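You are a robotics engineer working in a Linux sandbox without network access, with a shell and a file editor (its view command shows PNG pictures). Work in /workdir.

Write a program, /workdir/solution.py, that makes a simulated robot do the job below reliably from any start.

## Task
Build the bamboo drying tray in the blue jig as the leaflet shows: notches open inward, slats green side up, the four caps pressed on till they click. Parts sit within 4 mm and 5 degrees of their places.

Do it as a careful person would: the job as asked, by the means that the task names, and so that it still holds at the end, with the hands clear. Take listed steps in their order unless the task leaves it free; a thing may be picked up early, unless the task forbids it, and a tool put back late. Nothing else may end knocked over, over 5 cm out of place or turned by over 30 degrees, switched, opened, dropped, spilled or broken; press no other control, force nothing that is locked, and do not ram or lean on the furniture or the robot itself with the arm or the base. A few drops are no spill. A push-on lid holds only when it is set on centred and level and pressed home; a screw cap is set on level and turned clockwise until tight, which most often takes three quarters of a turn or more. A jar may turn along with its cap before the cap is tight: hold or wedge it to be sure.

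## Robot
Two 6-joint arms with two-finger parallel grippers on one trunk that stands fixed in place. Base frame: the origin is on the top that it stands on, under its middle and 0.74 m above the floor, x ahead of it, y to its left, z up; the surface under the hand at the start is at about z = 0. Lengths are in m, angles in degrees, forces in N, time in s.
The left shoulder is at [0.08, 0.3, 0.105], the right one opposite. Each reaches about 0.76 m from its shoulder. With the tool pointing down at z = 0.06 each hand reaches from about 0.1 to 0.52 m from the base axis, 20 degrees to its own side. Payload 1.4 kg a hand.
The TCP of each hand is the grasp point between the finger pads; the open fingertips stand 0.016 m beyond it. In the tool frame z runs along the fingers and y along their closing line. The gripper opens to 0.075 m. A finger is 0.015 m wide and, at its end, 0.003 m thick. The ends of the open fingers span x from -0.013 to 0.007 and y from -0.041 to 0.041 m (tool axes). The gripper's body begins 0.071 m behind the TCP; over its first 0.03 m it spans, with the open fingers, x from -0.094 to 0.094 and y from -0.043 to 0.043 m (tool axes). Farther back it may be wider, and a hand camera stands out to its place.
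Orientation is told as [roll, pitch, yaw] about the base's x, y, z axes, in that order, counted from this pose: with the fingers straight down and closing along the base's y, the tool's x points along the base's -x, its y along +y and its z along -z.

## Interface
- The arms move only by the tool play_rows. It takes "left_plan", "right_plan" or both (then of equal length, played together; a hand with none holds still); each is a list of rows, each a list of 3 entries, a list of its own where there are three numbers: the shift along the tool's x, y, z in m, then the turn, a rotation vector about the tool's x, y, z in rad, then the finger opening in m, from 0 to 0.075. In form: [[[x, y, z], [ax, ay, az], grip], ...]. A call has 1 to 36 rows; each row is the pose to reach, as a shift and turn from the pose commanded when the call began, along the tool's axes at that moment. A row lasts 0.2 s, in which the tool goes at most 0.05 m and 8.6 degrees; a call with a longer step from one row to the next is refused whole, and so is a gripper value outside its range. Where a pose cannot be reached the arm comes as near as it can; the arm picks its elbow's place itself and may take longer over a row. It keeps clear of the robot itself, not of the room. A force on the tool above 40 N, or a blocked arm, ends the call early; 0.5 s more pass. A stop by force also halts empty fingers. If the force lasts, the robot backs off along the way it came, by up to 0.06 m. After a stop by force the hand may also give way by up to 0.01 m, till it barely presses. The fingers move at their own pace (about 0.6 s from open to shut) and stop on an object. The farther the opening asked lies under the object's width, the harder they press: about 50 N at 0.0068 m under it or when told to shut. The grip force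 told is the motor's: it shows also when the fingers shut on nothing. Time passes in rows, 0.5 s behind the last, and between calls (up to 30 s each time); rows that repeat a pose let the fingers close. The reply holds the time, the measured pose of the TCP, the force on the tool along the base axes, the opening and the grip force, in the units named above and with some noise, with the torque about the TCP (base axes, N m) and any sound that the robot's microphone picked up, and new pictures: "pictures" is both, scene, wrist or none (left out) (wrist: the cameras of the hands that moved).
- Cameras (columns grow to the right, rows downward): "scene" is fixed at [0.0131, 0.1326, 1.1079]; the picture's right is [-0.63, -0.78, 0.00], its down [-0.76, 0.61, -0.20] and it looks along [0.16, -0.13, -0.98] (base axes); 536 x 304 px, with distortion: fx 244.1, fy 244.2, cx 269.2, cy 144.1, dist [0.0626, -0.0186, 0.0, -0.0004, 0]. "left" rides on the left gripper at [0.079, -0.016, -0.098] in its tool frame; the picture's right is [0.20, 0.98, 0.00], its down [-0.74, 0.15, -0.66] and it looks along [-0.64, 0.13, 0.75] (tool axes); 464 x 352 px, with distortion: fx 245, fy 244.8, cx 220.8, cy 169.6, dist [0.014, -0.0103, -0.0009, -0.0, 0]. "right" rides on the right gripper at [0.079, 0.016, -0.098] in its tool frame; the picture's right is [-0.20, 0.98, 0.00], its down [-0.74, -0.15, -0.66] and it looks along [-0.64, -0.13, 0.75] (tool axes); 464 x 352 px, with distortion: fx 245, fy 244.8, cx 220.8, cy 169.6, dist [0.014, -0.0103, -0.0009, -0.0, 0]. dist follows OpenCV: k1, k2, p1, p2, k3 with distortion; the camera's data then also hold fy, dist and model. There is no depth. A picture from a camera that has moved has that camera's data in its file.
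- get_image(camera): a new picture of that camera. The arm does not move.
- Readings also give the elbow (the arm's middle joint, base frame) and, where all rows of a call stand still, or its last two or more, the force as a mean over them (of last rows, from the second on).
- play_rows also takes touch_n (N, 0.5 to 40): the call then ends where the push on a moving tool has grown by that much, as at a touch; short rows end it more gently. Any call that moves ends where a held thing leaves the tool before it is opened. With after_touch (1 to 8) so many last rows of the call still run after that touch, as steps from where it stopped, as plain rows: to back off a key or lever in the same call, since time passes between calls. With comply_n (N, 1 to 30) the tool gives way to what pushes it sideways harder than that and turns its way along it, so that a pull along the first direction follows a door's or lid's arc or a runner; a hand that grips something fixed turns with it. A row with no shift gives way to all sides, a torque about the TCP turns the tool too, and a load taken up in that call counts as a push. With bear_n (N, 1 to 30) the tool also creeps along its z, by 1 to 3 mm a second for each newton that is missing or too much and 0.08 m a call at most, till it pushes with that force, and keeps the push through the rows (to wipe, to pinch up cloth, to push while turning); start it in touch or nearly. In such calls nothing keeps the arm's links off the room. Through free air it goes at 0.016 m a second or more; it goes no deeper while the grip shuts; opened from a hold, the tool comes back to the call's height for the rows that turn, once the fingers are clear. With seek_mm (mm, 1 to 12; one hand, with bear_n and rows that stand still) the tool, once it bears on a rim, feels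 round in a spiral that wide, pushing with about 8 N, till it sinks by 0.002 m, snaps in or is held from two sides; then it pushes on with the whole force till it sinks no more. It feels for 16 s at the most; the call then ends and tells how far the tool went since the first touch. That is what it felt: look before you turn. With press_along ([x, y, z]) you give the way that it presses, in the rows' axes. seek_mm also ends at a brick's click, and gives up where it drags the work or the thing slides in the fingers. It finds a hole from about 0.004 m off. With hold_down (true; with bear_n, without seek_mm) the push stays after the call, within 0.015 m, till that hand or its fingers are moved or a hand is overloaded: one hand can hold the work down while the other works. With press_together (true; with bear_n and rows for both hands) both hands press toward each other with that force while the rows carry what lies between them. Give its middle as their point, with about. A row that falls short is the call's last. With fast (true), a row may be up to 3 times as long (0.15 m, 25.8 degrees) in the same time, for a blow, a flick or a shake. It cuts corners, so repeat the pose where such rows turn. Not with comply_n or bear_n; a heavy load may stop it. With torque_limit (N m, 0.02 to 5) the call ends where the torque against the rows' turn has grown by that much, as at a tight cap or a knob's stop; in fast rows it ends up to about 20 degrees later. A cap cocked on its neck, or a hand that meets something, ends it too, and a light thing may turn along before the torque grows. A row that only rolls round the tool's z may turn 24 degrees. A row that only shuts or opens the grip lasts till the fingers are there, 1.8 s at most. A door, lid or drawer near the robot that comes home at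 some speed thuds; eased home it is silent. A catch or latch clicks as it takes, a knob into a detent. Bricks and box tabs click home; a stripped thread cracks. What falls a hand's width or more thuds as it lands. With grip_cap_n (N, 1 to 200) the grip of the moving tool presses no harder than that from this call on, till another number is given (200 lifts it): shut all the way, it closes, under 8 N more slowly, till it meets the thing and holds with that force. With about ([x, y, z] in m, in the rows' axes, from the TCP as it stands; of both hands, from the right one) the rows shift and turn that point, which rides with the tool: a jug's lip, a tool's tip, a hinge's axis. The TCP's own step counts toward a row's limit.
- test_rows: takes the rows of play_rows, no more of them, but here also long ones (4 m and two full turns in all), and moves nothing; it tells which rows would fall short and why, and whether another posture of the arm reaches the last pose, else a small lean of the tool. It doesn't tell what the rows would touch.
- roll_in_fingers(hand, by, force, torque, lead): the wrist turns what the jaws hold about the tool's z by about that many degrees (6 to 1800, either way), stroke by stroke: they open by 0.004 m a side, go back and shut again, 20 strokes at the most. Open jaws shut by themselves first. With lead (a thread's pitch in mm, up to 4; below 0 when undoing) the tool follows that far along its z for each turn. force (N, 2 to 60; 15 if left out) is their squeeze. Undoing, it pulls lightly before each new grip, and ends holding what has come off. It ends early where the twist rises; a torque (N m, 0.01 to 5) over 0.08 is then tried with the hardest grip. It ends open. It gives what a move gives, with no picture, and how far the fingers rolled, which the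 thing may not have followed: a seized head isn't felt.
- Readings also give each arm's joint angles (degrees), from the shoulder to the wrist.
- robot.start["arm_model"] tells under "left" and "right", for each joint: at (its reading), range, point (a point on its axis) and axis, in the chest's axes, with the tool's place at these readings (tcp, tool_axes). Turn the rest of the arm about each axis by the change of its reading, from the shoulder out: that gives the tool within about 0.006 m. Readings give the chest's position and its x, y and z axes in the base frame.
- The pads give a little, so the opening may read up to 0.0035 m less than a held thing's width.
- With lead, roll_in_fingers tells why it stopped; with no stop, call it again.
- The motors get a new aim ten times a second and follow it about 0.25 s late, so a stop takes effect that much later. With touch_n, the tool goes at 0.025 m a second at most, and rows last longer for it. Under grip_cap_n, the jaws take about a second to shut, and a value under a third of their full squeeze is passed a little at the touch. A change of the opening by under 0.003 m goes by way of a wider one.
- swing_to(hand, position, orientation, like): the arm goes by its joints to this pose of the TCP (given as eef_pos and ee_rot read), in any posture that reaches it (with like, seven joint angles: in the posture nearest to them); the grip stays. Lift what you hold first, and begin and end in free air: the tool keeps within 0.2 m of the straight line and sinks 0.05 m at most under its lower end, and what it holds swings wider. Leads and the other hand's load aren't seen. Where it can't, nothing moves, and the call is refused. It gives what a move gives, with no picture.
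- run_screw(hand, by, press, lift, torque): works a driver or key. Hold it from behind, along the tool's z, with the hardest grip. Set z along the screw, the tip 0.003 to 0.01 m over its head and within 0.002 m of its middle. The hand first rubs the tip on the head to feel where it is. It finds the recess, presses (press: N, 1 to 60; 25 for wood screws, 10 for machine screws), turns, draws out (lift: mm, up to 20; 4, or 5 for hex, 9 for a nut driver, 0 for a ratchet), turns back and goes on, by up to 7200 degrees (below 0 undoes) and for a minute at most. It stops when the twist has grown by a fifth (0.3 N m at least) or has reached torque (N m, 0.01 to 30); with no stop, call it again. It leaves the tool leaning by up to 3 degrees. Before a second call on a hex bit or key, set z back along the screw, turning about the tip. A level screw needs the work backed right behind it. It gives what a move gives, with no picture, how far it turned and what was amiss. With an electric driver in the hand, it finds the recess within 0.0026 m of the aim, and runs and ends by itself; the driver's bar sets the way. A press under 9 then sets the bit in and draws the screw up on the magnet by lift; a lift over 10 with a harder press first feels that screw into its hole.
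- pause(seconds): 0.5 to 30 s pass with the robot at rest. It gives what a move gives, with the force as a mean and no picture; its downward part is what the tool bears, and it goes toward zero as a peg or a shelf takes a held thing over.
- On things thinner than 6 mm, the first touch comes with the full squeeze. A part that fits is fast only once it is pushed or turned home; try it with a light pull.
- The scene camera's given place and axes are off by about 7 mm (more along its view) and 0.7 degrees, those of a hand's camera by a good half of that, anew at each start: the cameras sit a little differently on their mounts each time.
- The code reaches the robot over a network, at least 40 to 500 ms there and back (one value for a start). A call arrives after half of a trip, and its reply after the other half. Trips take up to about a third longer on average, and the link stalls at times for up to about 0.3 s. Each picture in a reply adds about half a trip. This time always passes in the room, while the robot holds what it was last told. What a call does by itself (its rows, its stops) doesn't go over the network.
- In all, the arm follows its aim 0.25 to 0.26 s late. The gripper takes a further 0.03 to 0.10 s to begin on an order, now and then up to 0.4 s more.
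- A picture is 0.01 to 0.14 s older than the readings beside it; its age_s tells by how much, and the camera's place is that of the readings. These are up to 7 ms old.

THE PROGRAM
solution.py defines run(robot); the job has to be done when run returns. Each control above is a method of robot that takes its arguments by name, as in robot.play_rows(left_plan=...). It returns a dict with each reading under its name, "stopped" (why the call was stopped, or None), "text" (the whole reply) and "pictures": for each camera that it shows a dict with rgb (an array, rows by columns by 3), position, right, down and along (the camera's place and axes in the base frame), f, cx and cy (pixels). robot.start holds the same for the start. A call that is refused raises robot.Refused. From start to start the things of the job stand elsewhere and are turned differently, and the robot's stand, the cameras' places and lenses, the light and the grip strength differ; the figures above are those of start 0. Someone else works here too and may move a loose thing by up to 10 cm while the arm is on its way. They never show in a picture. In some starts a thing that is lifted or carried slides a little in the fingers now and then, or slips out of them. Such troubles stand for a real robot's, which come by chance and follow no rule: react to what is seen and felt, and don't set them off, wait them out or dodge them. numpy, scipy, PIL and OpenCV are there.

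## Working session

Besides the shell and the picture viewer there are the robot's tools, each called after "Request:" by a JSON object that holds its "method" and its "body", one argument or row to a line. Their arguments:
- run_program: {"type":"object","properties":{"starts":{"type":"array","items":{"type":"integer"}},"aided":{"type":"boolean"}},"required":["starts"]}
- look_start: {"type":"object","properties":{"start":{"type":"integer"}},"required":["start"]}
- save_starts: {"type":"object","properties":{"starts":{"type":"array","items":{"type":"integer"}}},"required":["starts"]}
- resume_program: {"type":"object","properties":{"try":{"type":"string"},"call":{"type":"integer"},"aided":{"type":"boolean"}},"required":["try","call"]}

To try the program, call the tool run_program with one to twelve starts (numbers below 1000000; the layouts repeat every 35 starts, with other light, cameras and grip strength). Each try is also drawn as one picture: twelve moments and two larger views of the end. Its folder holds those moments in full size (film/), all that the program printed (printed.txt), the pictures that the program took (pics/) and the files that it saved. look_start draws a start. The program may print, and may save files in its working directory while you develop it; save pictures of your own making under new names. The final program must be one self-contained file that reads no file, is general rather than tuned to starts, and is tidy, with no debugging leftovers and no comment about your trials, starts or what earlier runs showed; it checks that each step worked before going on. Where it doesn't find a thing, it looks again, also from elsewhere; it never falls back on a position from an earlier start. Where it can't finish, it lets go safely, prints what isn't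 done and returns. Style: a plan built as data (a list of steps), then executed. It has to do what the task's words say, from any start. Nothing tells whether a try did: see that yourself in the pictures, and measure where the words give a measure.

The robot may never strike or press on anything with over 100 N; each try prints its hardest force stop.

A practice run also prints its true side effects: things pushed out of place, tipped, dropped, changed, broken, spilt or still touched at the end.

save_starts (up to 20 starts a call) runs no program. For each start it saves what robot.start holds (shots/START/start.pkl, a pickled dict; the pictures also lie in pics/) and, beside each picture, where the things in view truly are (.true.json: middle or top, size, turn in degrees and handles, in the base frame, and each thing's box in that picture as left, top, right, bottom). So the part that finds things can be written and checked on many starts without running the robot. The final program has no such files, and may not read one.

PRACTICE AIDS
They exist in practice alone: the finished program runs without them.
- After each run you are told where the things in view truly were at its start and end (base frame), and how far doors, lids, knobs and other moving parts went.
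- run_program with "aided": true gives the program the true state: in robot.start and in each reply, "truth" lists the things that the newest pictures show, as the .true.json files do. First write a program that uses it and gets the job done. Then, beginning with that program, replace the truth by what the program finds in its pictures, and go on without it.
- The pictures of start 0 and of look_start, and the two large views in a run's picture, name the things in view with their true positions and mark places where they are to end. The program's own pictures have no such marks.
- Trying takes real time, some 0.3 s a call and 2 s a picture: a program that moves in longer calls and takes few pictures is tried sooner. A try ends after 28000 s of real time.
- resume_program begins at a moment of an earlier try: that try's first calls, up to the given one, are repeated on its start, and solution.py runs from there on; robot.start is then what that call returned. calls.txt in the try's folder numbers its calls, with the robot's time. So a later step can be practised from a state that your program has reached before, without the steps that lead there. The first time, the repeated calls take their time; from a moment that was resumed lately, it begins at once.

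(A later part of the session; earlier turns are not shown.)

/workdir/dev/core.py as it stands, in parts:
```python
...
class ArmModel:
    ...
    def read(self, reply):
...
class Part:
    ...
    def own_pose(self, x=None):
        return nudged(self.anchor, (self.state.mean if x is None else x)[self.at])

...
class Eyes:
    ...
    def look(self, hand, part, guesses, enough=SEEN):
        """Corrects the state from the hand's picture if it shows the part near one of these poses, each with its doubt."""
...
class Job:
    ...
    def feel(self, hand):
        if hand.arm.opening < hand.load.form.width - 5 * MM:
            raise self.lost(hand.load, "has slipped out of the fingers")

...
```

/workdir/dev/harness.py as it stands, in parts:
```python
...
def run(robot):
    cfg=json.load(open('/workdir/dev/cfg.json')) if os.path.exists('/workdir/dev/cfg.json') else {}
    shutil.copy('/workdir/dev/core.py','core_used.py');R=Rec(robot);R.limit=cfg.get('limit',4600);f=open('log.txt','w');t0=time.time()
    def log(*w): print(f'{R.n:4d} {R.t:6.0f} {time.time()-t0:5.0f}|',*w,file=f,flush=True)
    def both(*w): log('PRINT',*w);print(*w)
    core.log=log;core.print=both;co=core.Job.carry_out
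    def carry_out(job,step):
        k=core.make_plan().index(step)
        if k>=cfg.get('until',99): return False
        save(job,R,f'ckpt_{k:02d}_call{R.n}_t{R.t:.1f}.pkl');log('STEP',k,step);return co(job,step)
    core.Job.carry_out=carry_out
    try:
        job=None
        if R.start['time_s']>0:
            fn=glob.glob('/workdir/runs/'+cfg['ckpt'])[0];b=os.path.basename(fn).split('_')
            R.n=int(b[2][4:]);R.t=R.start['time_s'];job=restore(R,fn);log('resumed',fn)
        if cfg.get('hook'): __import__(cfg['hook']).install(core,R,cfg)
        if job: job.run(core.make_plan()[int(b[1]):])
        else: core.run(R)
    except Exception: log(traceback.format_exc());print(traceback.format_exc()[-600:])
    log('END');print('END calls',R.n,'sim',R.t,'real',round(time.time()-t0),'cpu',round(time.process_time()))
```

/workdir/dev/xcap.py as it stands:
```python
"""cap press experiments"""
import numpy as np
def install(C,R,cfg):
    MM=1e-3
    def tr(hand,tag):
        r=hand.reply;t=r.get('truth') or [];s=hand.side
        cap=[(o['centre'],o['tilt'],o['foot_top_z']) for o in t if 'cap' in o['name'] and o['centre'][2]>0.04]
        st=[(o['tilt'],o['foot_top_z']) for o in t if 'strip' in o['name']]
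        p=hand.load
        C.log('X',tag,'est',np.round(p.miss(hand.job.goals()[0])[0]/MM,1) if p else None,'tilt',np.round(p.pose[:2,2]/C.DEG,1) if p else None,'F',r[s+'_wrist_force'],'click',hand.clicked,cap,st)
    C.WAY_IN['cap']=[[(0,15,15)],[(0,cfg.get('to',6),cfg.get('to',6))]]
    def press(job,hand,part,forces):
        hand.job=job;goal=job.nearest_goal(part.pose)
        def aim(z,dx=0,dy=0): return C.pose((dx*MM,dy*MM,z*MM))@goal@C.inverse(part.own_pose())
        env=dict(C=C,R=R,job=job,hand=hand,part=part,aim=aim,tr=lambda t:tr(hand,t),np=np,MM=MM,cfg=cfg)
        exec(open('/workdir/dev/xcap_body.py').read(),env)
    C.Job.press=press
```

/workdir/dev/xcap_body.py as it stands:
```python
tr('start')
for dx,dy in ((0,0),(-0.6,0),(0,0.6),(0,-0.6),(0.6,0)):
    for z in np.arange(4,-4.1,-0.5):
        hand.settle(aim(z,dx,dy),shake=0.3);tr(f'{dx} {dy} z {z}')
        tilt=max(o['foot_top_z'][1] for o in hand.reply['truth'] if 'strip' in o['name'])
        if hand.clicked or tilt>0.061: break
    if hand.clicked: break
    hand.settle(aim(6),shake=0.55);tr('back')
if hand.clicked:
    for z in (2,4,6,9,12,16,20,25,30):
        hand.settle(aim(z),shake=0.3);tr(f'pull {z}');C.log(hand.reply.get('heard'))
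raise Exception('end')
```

```bash
cd /workdir && grep -v settle runs/015_start5/log.txt | cut -c1-220 | head -70
```

```text
 316   1475     0| resumed /workdir/runs/013_start5/ckpt_20_call316_t1488.6.pkl
 316   1475     0| STEP 20 fit the cap at x = +0.072, y = +0.132 of the jig
 316   1475     2| fit the cap at x = +0.072, y = +0.132 of the jig: fit left cost 0.0 form 0 tilt 20 at -0.002 opening 0.031 from [0.194 0.16  0.   ]
 317   1486    15|    look 0.86 [0.81] 37 shows 0.99
 318   1491    21|    look 0.77 [0.74] 38 shows 0.94
 319   1496    25|   at grasp [ 0.4 -0.4  1.2 -0.3 -0.2 -0.1]
 320   1498    27|   width 0.0167
 321   1501    31|    look 0.74 [0.65] 28 shows 0.09
 321   1501    31|    in hand [-0.3  0.1 -0.2  0.   0.1 -0. ]
 322   1505    40|    look 0.84 [0.61, 0.53, 0.62, 0.51, 0.69, 0.62, 0.7, 0.44] 28 shows 0.01
 322   1505    40|    in hand [-0.   0.  -0.1 -0.   0.   0. ]
 323   1512    51|    look 0.79 [0.58, 0.6, 0.63, 0.63, 0.68, 0.55, 0.62, 0.51] 29 shows 0.09
 323   1512    51|    in hand [  1.    0.4   2.9   0.1 -18.5   0. ]
 323   1512    51| PRINT While trying to fit the cap at x = +0.072, y = +0.132 of the jig: the cap does not sit in the fingers as it was taken
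 325   1523    68|    look 0.76 [0.69] 28 shows 0.46
 325   1523    68|    in hand [-0.4  0.1  0.   0.1 -0.2  0. ]
 326   1528    77|    look 0.75 [0.64, 0.6, 0.59, 0.59, 0.61, 0.55, 0.67, 0.61] 21 shows 0.71
 326   1528    77|    in hand [-0.2  0.   0.2 -0.   0.3 -0. ]
 326   1528    77|   laid [[1.6, -0.3, -0.4], [1.6, -0.3, -0.4]]
 328   1534    85|    look 0.80 [0.39, 0.71] 24 shows 0.99
 328   1534    86| fit the cap at x = +0.072, y = +0.132 of the jig: fit left cost 0.0 form 0 tilt 20 at -0.003 opening 0.031 from [0.059 0.197 0.   ]
 329   1541    92|    look 0.78 [0.75] 38 shows 0.99
 330   1546    97|    look 0.75 [0.77] 40 shows 0.99
 331   1551   101|   at grasp [ 1.1 -1.   1.1 -0.1 -0.2 -0.1]
 332   1552   103|   width 0.0166
 333   1555   108|    look 0.76 [0.73] 31 shows 0.64
 333   1555   108|    in hand [-0.4  0.3 -0.4  0.   0.1 -0. ]
 334   1559   113|    look 0.82 [0.73] 31 shows 0.33
 334   1559   113|    in hand [ 0.1 -0.  -0.3 -0.   0.1  0. ]
 335   1564   121|    look 0.81 [0.67] 27 shows 0.47
 335   1564   121|    in hand [ 0.1 -0.  -0.2 -0.   0.1  0. ]
 335   1564   121|   miss [[0.1, -1.1, 0.3], [0.1, -1.1, 0.3]]
 336   1569   127|   miss [[-0.2, 0.5, -0.3], [-0.2, 0.5, -0.3]]
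 337   1572   135|    look 0.82 [0.7] 31 shows 0.56
 337   1572   135|    in hand [ 0.2 -0.  -0.2 -0.   0.1  0. ]
 337   1572   135|   down 6 [[0.3, 0.0, 8.0], [0.3, 0.0, 8.0]]
 337   1572   135| X start est [0.3 0.  8. ] tilt [-0.1 -0.1] F [0.7, -0.5, 0.7] click False [([0.355, 0.077, 0.072], 0, [0.062, 0.082])] [(5, [0.043, 0.077]), (0, [0.046, 0.055])]
 338   1575   138| X 0 0 z 4.0 est [0.6 0.2 5.1] tilt [-0. -0.] F [0.1, 0.2, 0.6] click False [([0.355, 0.076, 0.069], 0, [0.06, 0.079])] [(5, [0.043, 0.077]), (0, [0.046, 0.055])]
 339   1577   143| X back est [-0.5 -0.2  5.7] tilt [ 0.2 -0. ] F [0.6, -2.0, 0.8] click False [([0.354, 0.077, 0.069], 0, [0.06, 0.079])] [(5, [0.043, 0.077]), (0, [0.046, 0.055])]
 340   1579   147| X -0.6 0 z 4.0 est [-0.1  0.4  2.9] tilt [ 0.1 -0. ] F [0.1, -0.3, 0.2] click False [([0.354, 0.077, 0.067], 0, [0.057, 0.076])] [(5, [0.043, 0.077]), (0, [0.046, 0.055])]
 341   1582   153| X back est [-0.5  0.3  5.3] tilt [ 0.3 -0. ] F [-0.7, 1.6, -0.7] click False [([0.354, 0.077, 0.069], 0, [0.06, 0.079])] [(5, [0.043, 0.077]), (0, [0.046, 0.055])]
 342   1584   157| X 0 0.6 z 4.0 est [0.3 0.1 4.1] tilt [ 0.1 -0. ] F [-2.6, 1.5, -1.5] click False [([0.354, 0.077, 0.068], 0, [0.058, 0.078])] [(5, [0.043, 0.077]), (0, [0.046, 0.055])]
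 343   1587   162| X back est [-0.2  0.7  5.6] tilt [ 0.2 -0.1] F [-0.8, 0.9, -1.0] click False [([0.354, 0.077, 0.07], 0, [0.06, 0.079])] [(5, [0.043, 0.077]), (0, [0.046, 0.055])]
 344   1589   167| X 0 -0.6 z 4.0 est [-0.2 -0.8  5.5] tilt [0.2 0.1] F [-0.7, 0.9, 1.0] click False [([0.354, 0.076, 0.07], 0, [0.06, 0.079])] [(5, [0.043, 0.077]), (0, [0.046, 0.055])]
 345   1591   173| X back est [ 0.2 -0.2  5.3] tilt [ 0.1 -0. ] F [0.0, 0.0, 0.0] click False [([0.355, 0.077, 0.069], 0, [0.06, 0.079])] [(5, [0.043, 0.077]), (0, [0.046, 0.055])]
 346   1593   176| X 0.6 0 z 4.0 est [ 0.5 -0.1  5.4] tilt [ 0.1 -0. ] F [-0.2, 0.1, -0.4] click False [([0.355, 0.077, 0.069], 0, [0.06, 0.079])] [(5, [0.043, 0.077]), (0, [0.046, 0.055])]
 347   1596   182| X back est [-0.4  0.1  4.8] tilt [0.2 0.1] F [-0.5, -0.6, -0.7] click False [([0.354, 0.077, 0.069], 0, [0.059, 0.078])] [(5, [0.043, 0.077]), (0, [0.046, 0.055])]
 347   1596   182| Traceback (most recent call last):
  File "/workdir/dev/harness.py", line 39, in run
    if job: job.run(core.make_plan()[int(b[1]):])
            ~~~~~~~^^^^^^^^^^^^^^^^^^^^^^^^^^^^^^
  File "/workdir/dev/core.py", line 1996, in run
    undone = list(dropwhile(self.carry_out, plan))
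  File "/workdir/dev/harness.py", line 31, in carry_out
    save(job,R,f'ckpt_{k:02d}_call{R.n}_t{R.t:.1f}.pkl');log('STEP',k,step);return co(job,step)
                                                                                   ~~^^^^^^^^^^
  File "/workdir/dev/core.py", line 1980, in carry_out
    if getattr(self, step.action)(step):
       ~~~~~~~~~~~~~~~~~~~~~~~~~~^^^^^^
  File "/workdir/dev/core.py", line 1951, in fit
    self.make(move)
    ~~~~~~~~~^^^^^^
  File "/workdir/dev/core.py", line 1914, in make
    return self.press(hand, part, (7, 12, 18))
           ~~~~~~~~~~^^^^^^^^^^^^^^^^^^^^^^^^^
  File "/workdir/dev/xcap.py", line 16, in press
    exec(open('/workdir/dev/xcap_body.py').read(),env)
    ~~~~^^^^^^^^^^^^^^^^^^^^^^^^^^^^^^^^^^^^^^^^^^^^^^
  File "<string>", line 12, in <module>
Exception: end
```

```bash
cd /workdir && python3 - <<'E'
p='dev/xcap_body.py';s=open(p).read()
s=s.replace("if 'strip' in o['name'])","if 'strip' in o['name'] and o['centre'][0]>0.3)").replace("shake=0.3);tr(f'{dx}","shake=0.55);tr(f'{dx}")
open(p,'w').write(s)
p='dev/xcap.py';s=open(p).read()
s=s.replace("if 'strip' in o['name']]","if 'strip' in o['name'] and o['centre'][0]>0.3]")
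s=s.replace("    C.Job.press=press\n","""    C.Job.press=press
    def watch(job,hand,insist=False):
        job.feel(hand);p=hand.load;job.eyes.look(hand,p,[(p.own_pose(),C.CREEP)])
    C.Job.watch=watch
""")
open(p,'w').write(s)
p='dev/harness.py';s=open(p).read()
s=s.replace("print(traceback.format_exc()[-600:])","print(traceback.format_exc()[-200:])")
open(p,'w').write(s)
E
```

```text
(no output)
```

Request:
{"method": "resume_program", "body": {
  "try": "013_start5",
  "call": 316,
  "aided": true
}}

```text
start 5: the program ran to its end; ended at 1759 s after 100 calls; force stops 0; side effects: dt cap0 is still touched; picture: runs/016_start5/film.png
truly, at the start (base frame, m): pinned foot batten middle [0.416, 0.006, 0.028], turned 178.0 degrees; notched rail middle [0.326, -0.251, 0.009], turned 0.0 degrees; brown cover strip middle [0.329, -0.358, 0.005], turned -1.0 degrees; pinned foot batten middle [0.51, -0.039, 0.028], turned 153.0 degrees; notched rail middle [0.337, -0.296, 0.009], turned -2.0 degrees; brown cover strip middle [0.448, -0.414, 0.005], turned 177.0 degrees; green bamboo slat middle [0.092, 0.076, 0.005], turned -16.0 degrees; green bamboo slat middle [0.208, 0.238, 0.005], turned -25.0 degrees; green bamboo slat middle [0.272, 0.213, 0.005], turned 1.0 degrees; green bamboo slat middle [0.318, 0.216, 0.005], turned 0.0 degrees; green bamboo slat middle [0.364, 0.215, 0.005], turned 4.0 degrees; green bamboo slat middle [0.401, 0.213, 0.005], turned -1.0 degrees; green bamboo slat middle [0.609, 0.297, 0.005], turned 163.0 degrees; green bamboo slat middle [0.471, 0.253, 0.005], turned -13.0 degrees; green bamboo slat middle [0.532, 0.254, 0.005], turned -3.0 degrees; bamboo pin cap middle [0.475, 0.104, 0.01], turned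 8.0 degrees
truly, at the end (base frame, m): pinned foot batten middle [0.283, 0.076, 0.04], turned -90.0 degrees; notched rail middle [0.21, -0.055, 0.035], turned -90.0 degrees; brown cover strip middle [0.212, -0.055, 0.06], turned 90.0 degrees; pinned foot batten middle [0.283, -0.187, 0.04], turned 90.0 degrees; notched rail middle [0.355, -0.055, 0.035], turned 90.0 degrees; brown cover strip middle [0.355, -0.056, 0.051], turned -90.0 degrees; green bamboo slat middle [0.284, 0.026, 0.041], turned 90.0 degrees; green bamboo slat middle [0.284, -0.001, 0.041], turned 90.0 degrees; green bamboo slat middle [0.284, -0.056, 0.041], turned 90.0 degrees; green bamboo slat middle [0.284, -0.163, 0.041], turned -90.0 degrees; green bamboo slat middle [0.284, -0.082, 0.041], turned 90.0 degrees; green bamboo slat middle [0.284, -0.136, 0.041], turned -90.0 degrees; green bamboo slat middle [0.283, 0.053, 0.041], turned 90.0 degrees; green bamboo slat middle [0.284, -0.028, 0.041], turned -90.0 degrees; green bamboo slat middle [0.283, -0.109, 0.041], turned 90.0 degrees; bamboo pin cap middle [0.355, 0.076, 0.068], turned 10.0 degrees
ir/dev/xcap.py", line 16, in press
    exec(open('/workdir/dev/xcap_body.py').read(),env)
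    ~~~~^^^^^^^^^^^^^^^^^^^^^^^^^^^^^^^^^^^^^^^^^^^^^^
  File "<string>", line 12, in <module>
Exception: end

END calls 416 sim 1759.2 real 557 cpu 7
```

```bash
cd /workdir && grep -E "\| X|snap|None" runs/016_start5/log.txt | cut -c17-220 | head -70
```

```text
2| X start est [ 0.3 -0.7  7.8] tilt [-0.   0.1] F [-0.4, -0.5, 0.9] click False [([0.355, 0.076, 0.072], 0, [0.062, 0.081])] [(0, [0.046, 0.055])]
7| X 0 0 z 4.0 est [0.5 0.1 5.1] tilt [-0.1  0. ] F [-0.4, 1.4, 0.3] click False [([0.355, 0.077, 0.069], 0, [0.059, 0.078])] [(0, [0.046, 0.055])]
1| X 0 0 z 3.5 est [0.6 0.1 4. ] tilt [-0.1  0. ] F [0.0, -0.3, -1.0] click False [([0.355, 0.077, 0.068], 0, [0.058, 0.077])] [(0, [0.046, 0.055])]
5| X 0 0 z 3.0 est [ 0.6 -0.1  3.6] tilt [-0.   0.2] F [0.0, 0.2, -0.9] click False [([0.355, 0.077, 0.067], 0, [0.058, 0.077])] [(0, [0.046, 0.055])]
9| X 0 0 z 2.5 est [-0.2 -0.2  2.7] tilt [-0.1  0.1] F [-1.0, 1.1, -0.5] click False [([0.355, 0.077, 0.067], 0, [0.057, 0.076])] [(0, [0.046, 0.055])]
4| X 0 0 z 2.0 est [0.5 0.4 2.9] tilt [-0.1  0.1] F [0.2, -0.6, 0.4] click False [([0.355, 0.077, 0.067], 0, [0.057, 0.076])] [(0, [0.046, 0.055])]
0| X 0 0 z 1.5 est [ 0.7 -0.3  2.5] tilt [-0.1  0.1] F [-0.7, 1.0, -0.1] click False [([0.355, 0.077, 0.066], 0, [0.057, 0.076])] [(0, [0.046, 0.055])]
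5| X 0 0 z 1.0 est [ 0.2 -0.8  1.9] tilt [-0.1  0.1] F [0.3, -1.4, -0.2] click False [([0.355, 0.077, 0.066], 0, [0.056, 0.075])] [(0, [0.046, 0.055])]
0| X 0 0 z 0.5 est [0.2 0.1 1.6] tilt [-0.1  0.1] F [-1.5, 1.7, 0.3] click False [([0.355, 0.077, 0.066], 0, [0.056, 0.075])] [(0, [0.046, 0.055])]
4| X 0 0 z 0.0 est [0.4 0.  1. ] tilt [-0.1  0.1] F [-1.2, 0.9, -0.3] click False [([0.355, 0.077, 0.065], 0, [0.055, 0.074])] [(0, [0.046, 0.055])]
9| X 0 0 z -0.5 est [0.8 0.2 0.8] tilt [-0.1  0.1] F [-0.3, -0.1, 0.6] click False [([0.355, 0.077, 0.065], 0, [0.055, 0.074])] [(0, [0.046, 0.055])]
4| X 0 0 z -1.0 est [0.6 0.2 0.7] tilt [-0.2  0.1] F [-0.7, 0.9, 0.4] click False [([0.355, 0.077, 0.064], 0, [0.055, 0.074])] [(0, [0.046, 0.055])]
0| X 0 0 z -1.5 est [0.8 0.2 0.6] tilt [-0.3  0.1] F [0.2, -0.5, 1.9] click False [([0.355, 0.077, 0.064], 0, [0.055, 0.074])] [(0, [0.046, 0.055])]
5| X 0 0 z -2.0 est [0.7 0.1 0.6] tilt [-0.3  0.1] F [0.7, -1.0, 1.2] click False [([0.355, 0.077, 0.064], 0, [0.055, 0.074])] [(0, [0.046, 0.055])]
0| X 0 0 z -2.5 est [0.9 0.2 0.6] tilt [-0.2  0.2] F [1.0, -1.0, 1.0] click False [([0.355, 0.077, 0.064], 0, [0.055, 0.074])] [(0, [0.046, 0.055])]
6| X 0 0 z -3.0 est [ 0.7 -0.1  0.5] tilt [-0.2  0.2] F [0.4, 0.3, 1.2] click False [([0.355, 0.077, 0.064], 0, [0.055, 0.074])] [(0, [0.046, 0.056])]
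3| X 0 0 z -3.5 est [0.8 0.1 0.3] tilt [-0.3  0.1] F [-0.1, -0.8, 2.6] click False [([0.355, 0.077, 0.064], 1, [0.055, 0.074])] [(0, [0.046, 0.056])]
8| X 0 0 z -4.0 est [ 0.8 -0.   0.2] tilt [-0.3  0.1] F [0.8, -1.6, 3.0] click False [([0.355, 0.077, 0.064], 1, [0.055, 0.074])] [(0, [0.046, 0.057])]
5| X back est [0.1 0.1 6.4] tilt [-0. -0.] F [-3.0, 1.6, -1.6] click False [([0.354, 0.077, 0.07], 0, [0.061, 0.08])] [(0, [0.046, 0.055])]
0| X -0.6 0 z 4.0 est [ 0.4 -0.4  5.5] tilt [-0.1  0.1] F [0.8, -0.8, 0.9] click False [([0.355, 0.077, 0.069], 0, [0.06, 0.079])] [(0, [0.046, 0.055])]
4| X -0.6 0 z 3.5 est [ 0.6 -0.   4.2] tilt [-0.2  0.1] F [-0.5, -0.3, 0.2] click False [([0.355, 0.077, 0.068], 0, [0.059, 0.078])] [(0, [0.046, 0.055])]
9| X -0.6 0 z 3.0 est [0.4 0.2 3.7] tilt [-0.1 -0. ] F [-1.0, 1.4, -0.7] click False [([0.355, 0.077, 0.068], 0, [0.058, 0.077])] [(0, [0.046, 0.055])]
4| X -0.6 0 z 2.5 est [ 0.7 -0.3  3.3] tilt [-0.3  0.1] F [-0.7, 0.7, -0.4] click False [([0.355, 0.077, 0.067], 0, [0.058, 0.077])] [(0, [0.046, 0.055])]
0| X -0.6 0 z 2.0 est [ 0.7 -0.3  3.3] tilt [-0.3  0.1] F [0.5, -0.9, 0.9] click False [([0.355, 0.077, 0.067], 0, [0.058, 0.077])] [(0, [0.046, 0.055])]
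5| X -0.6 0 z 1.5 est [ 0.6 -0.4  2.8] tilt [-0.3  0.1] F [-0.5, 0.1, -0.1] click False [([0.355, 0.077, 0.067], 0, [0.057, 0.076])] [(0, [0.046, 0.055])]
2| X -0.6 0 z 1.0 est [ 0.6 -0.4  2.5] tilt [-0.2  0.2] F [0.4, 0.2, -0.9] click False [([0.355, 0.076, 0.066], 0, [0.057, 0.076])] [(0, [0.046, 0.055])]
7| X -0.6 0 z 0.5 est [ 0.6 -0.2  1.5] tilt [-0.3  0.1] F [-0.4, 1.0, -0.1] click False [([0.355, 0.077, 0.066], 1, [0.056, 0.075])] [(0, [0.046, 0.055])]
2| X -0.6 0 z 0.0 est [ 0.6 -0.3  1. ] tilt [-0.3  0.1] F [1.1, 0.3, 1.1] click False [([0.355, 0.077, 0.065], 0, [0.055, 0.074])] [(0, [0.046, 0.055])]
7| X -0.6 0 z -0.5 est [ 0.6 -0.4  0.9] tilt [-0.2  0.2] F [0.8, 0.5, 0.7] click False [([0.355, 0.076, 0.065], 0, [0.055, 0.074])] [(0, [0.046, 0.055])]
4| X -0.6 0 z -1.0 est [ 0.5 -0.6  0.9] tilt [-0.3  0.2] F [2.0, -2.6, 2.1] click False [([0.355, 0.076, 0.065], 0, [0.055, 0.074])] [(0, [0.046, 0.055])]
1| X -0.6 0 z -1.5 est [ 0.8 -0.2  0.7] tilt [-0.2  0.2] F [1.1, -1.7, 1.5] click False [([0.355, 0.076, 0.064], 0, [0.055, 0.074])] [(0, [0.046, 0.055])]
8| X -0.6 0 z -2.0 est [ 0.8 -0.2  0.6] tilt [-0.3  0.1] F [1.3, -2.4, 1.1] click False [([0.355, 0.076, 0.064], 0, [0.055, 0.074])] [(0, [0.046, 0.055])]
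4| X -0.6 0 z -2.5 est [ 1.  -0.   0.6] tilt [-0.3  0.1] F [1.2, -1.7, 2.2] click False [([0.355, 0.076, 0.064], 0, [0.055, 0.074])] [(0, [0.046, 0.055])]
0| X -0.6 0 z -3.0 est [ 0.9 -0.2  0.4] tilt [-0.3  0.1] F [0.0, -1.2, 2.2] click False [([0.355, 0.076, 0.064], 0, [0.055, 0.074])] [(0, [0.046, 0.056])]
5| X -0.6 0 z -3.5 est [ 0.7 -0.4 -0. ] tilt [-0.3  0.2] F [1.5, -2.4, 2.0] click False [([0.355, 0.076, 0.064], 1, [0.055, 0.074])] [(0, [0.045, 0.057])]
1| X -0.6 0 z -4.0 est [ 0.8 -0.3 -0.1] tilt [-0.3  0.2] F [0.8, -1.7, 3.3] click False [([0.355, 0.076, 0.064], 1, [0.055, 0.074])] [(1, [0.045, 0.057])]
6| X back est [ 0.7 -0.4  5.1] tilt [-0.  -0.2] F [0.8, -0.1, -1.2] click False [([0.355, 0.076, 0.069], 0, [0.059, 0.078])] [(0, [0.046, 0.055])]
1| X 0 0.6 z 4.0 est [ 0.7 -0.3  3.9] tilt [-0.  -0.1] F [0.5, -0.5, 1.1] click False [([0.355, 0.076, 0.068], 0, [0.058, 0.077])] [(0, [0.046, 0.055])]
6| X 0 0.6 z 3.5 est [0.6 0.5 2.8] tilt [ 0.1 -0.1] F [-1.7, 1.8, -0.7] click False [([0.355, 0.077, 0.067], 0, [0.057, 0.076])] [(0, [0.046, 0.055])]
0| X 0 0.6 z 3.0 est [0.9 0.1 2.8] tilt [-0. -0.] F [1.3, 0.0, 1.4] click False [([0.355, 0.077, 0.067], 0, [0.057, 0.076])] [(0, [0.046, 0.055])]
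6| X 0 0.6 z 2.5 est [ 0.7 -0.1  0.8] tilt [0.  0.1] F [1.7, -0.6, 0.2] click False [([0.355, 0.077, 0.065], 0, [0.055, 0.074])] [(0, [0.046, 0.055])]
2| X 0 0.6 z 2.0 est [0.5 0.5 1.2] tilt [ 0.1 -0.1] F [-0.6, 0.0, 0.7] click False [([0.355, 0.077, 0.065], 0, [0.056, 0.075])] [(0, [0.046, 0.055])]
7| X 0 0.6 z 1.5 est [1.  0.4 0.9] tilt [0.1 0. ] F [-3.0, 2.7, -1.2] click False [([0.355, 0.077, 0.065], 0, [0.055, 0.074])] [(0, [0.046, 0.055])]
2| X 0 0.6 z 1.0 est [0.8 0.1 0.4] tilt [0.  0.1] F [2.5, -3.5, 2.1] click False [([0.355, 0.077, 0.064], 0, [0.055, 0.074])] [(0, [0.046, 0.055])]
8| X 0 0.6 z 0.5 est [0.6 0.3 0.5] tilt [0.  0.1] F [0.1, 0.5, 1.0] click False [([0.355, 0.077, 0.065], 0, [0.055, 0.074])] [(0, [0.046, 0.055])]
4| X 0 0.6 z 0.0 est [0.9 0.3 0.3] tilt [0.  0.1] F [-0.7, -0.4, 1.3] click False [([0.355, 0.077, 0.064], 0, [0.055, 0.074])] [(0, [0.046, 0.055])]
9| X 0 0.6 z -0.5 est [0.9 0.3 0.4] tilt [-0.1  0.2] F [0.9, -1.6, 0.8] click False [([0.355, 0.077, 0.065], 0, [0.055, 0.074])] [(0, [0.046, 0.055])]
6| X 0 0.6 z -1.0 est [0.9 0.3 0.4] tilt [-0.2  0.2] F [0.5, -1.4, 1.3] click False [([0.355, 0.077, 0.065], 0, [0.055, 0.074])] [(0, [0.046, 0.055])]
2| X 0 0.6 z -1.5 est [0.9 0.1 0.3] tilt [-0.2  0.1] F [-0.3, 0.4, 0.5] click False [([0.355, 0.077, 0.064], 0, [0.055, 0.074])] [(0, [0.046, 0.055])]
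8| X 0 0.6 z -2.0 est [1.  0.3 0.2] tilt [-0.3  0.2] F [-0.3, -0.4, 1.2] click False [([0.355, 0.077, 0.064], 0, [0.055, 0.074])] [(0, [0.046, 0.055])]
6| X 0 0.6 z -2.5 est [1.  0.2 0. ] tilt [-0.3  0.2] F [-1.4, 1.1, 1.8] click False [([0.355, 0.077, 0.064], 0, [0.055, 0.074])] [(0, [0.046, 0.056])]
2| X 0 0.6 z -3.0 est [ 0.9  0.2 -0.2] tilt [-0.3  0.2] F [-0.9, 0.9, 1.3] click False [([0.355, 0.077, 0.064], 0, [0.055, 0.074])] [(0, [0.046, 0.057])]
9| X 0 0.6 z -3.5 est [ 1.   0.2 -0.2] tilt [-0.3  0.2] F [-1.4, -0.3, 1.8] click False [([0.355, 0.077, 0.064], 0, [0.055, 0.074])] [(0, [0.046, 0.057])]
4| X 0 0.6 z -4.0 est [ 0.9  0.1 -0.2] tilt [-0.3  0.2] F [0.4, -1.6, 3.3] click False [([0.355, 0.077, 0.064], 0, [0.055, 0.074])] [(1, [0.045, 0.057])]
9| X back est [ 1.  -0.2  5. ] tilt [0.  0.1] F [0.6, 0.0, -0.2] click False [([0.355, 0.076, 0.069], 0, [0.059, 0.079])] [(0, [0.046, 0.055])]
4| X 0 -0.6 z 4.0 est [ 1.1 -0.1  4.8] tilt [-0.1  0. ] F [-2.3, 2.1, 0.2] click False [([0.355, 0.076, 0.069], 0, [0.059, 0.078])] [(0, [0.046, 0.055])]
8| X 0 -0.6 z 3.5 est [ 0.2 -0.2  3.4] tilt [ 0.1 -0. ] F [-1.5, 1.2, -0.2] click False [([0.355, 0.077, 0.067], 0, [0.058, 0.077])] [(0, [0.046, 0.055])]
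2| X 0 -0.6 z 3.0 est [ 0.5 -0.8  2.8] tilt [-0.  -0.1] F [-0.4, -0.5, 1.3] click False [([0.355, 0.076, 0.067], 0, [0.057, 0.076])] [(0, [0.046, 0.055])]
8| X 0 -0.6 z 2.5 est [ 1.2 -0.1  2.3] tilt [-0.  -0.1] F [-0.8, 1.0, -0.3] click False [([0.355, 0.077, 0.066], 0, [0.057, 0.076])] [(0, [0.046, 0.055])]
3| X 0 -0.6 z 2.0 est [ 1.1 -0.3  1.9] tilt [-0.1 -0.1] F [-2.7, 2.5, -1.2] click False [([0.355, 0.076, 0.066], 0, [0.056, 0.076])] [(0, [0.046, 0.055])]
8| X 0 -0.6 z 1.5 est [ 0.9 -0.4  1.1] tilt [ 0.1 -0.1] F [-1.2, 0.6, -1.1] click False [([0.355, 0.076, 0.065], 0, [0.055, 0.075])] [(0, [0.046, 0.055])]
4| X 0 -0.6 z 1.0 est [ 1.1 -0.2  0.6] tilt [-0.  -0.1] F [-2.2, 2.5, -0.9] click False [([0.355, 0.076, 0.065], 0, [0.055, 0.074])] [(0, [0.046, 0.055])]
9| X 0 -0.6 z 0.5 est [ 0.8 -0.2  0.6] tilt [ 0.1 -0.1] F [-1.7, 2.0, 0.2] click False [([0.355, 0.076, 0.065], 0, [0.055, 0.074])] [(0, [0.046, 0.055])]
4| X 0 -0.6 z 0.0 est [ 1.  -0.3  0.5] tilt [-0.1 -0. ] F [-2.2, 1.4, -1.2] click False [([0.355, 0.076, 0.064], 0, [0.055, 0.074])] [(0, [0.046, 0.055])]
9| X 0 -0.6 z -0.5 est [ 1.  -0.4  0.5] tilt [-0.1 -0. ] F [-1.8, 1.0, 0.3] click False [([0.355, 0.076, 0.065], 0, [0.055, 0.074])] [(0, [0.046, 0.055])]
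5| X 0 -0.6 z -1.0 est [ 1.  -0.4  0.3] tilt [-0.1 -0. ] F [-2.1, 1.2, 0.8] click False [([0.355, 0.076, 0.064], 0, [0.055, 0.074])] [(0, [0.046, 0.056])]
1| X 0 -0.6 z -1.5 est [ 1.1 -0.3  0.3] tilt [-0.1 -0. ] F [0.7, 0.2, 0.7] click False [([0.355, 0.076, 0.064], 0, [0.055, 0.074])] [(0, [0.046, 0.056])]
8| X 0 -0.6 z -2.0 est [ 1.1 -0.4  0.3] tilt [-0.1 -0. ] F [-0.7, 0.5, 1.6] click False [([0.355, 0.076, 0.064], 0, [0.055, 0.074])] [(0, [0.046, 0.056])]
5| X 0 -0.6 z -2.5 est [ 1.  -0.6  0.2] tilt [-0.1  0.1] F [0.5, 0.2, 1.4] click False [([0.355, 0.076, 0.064], 0, [0.055, 0.074])] [(0, [0.046, 0.056])]
1| X 0 -0.6 z -3.0 est [ 1.  -0.6  0.2] tilt [-0.1  0.1] F [-0.7, 1.9, 2.0] click False [([0.355, 0.076, 0.064], 0, [0.055, 0.074])] [(0, [0.046, 0.056])]
```

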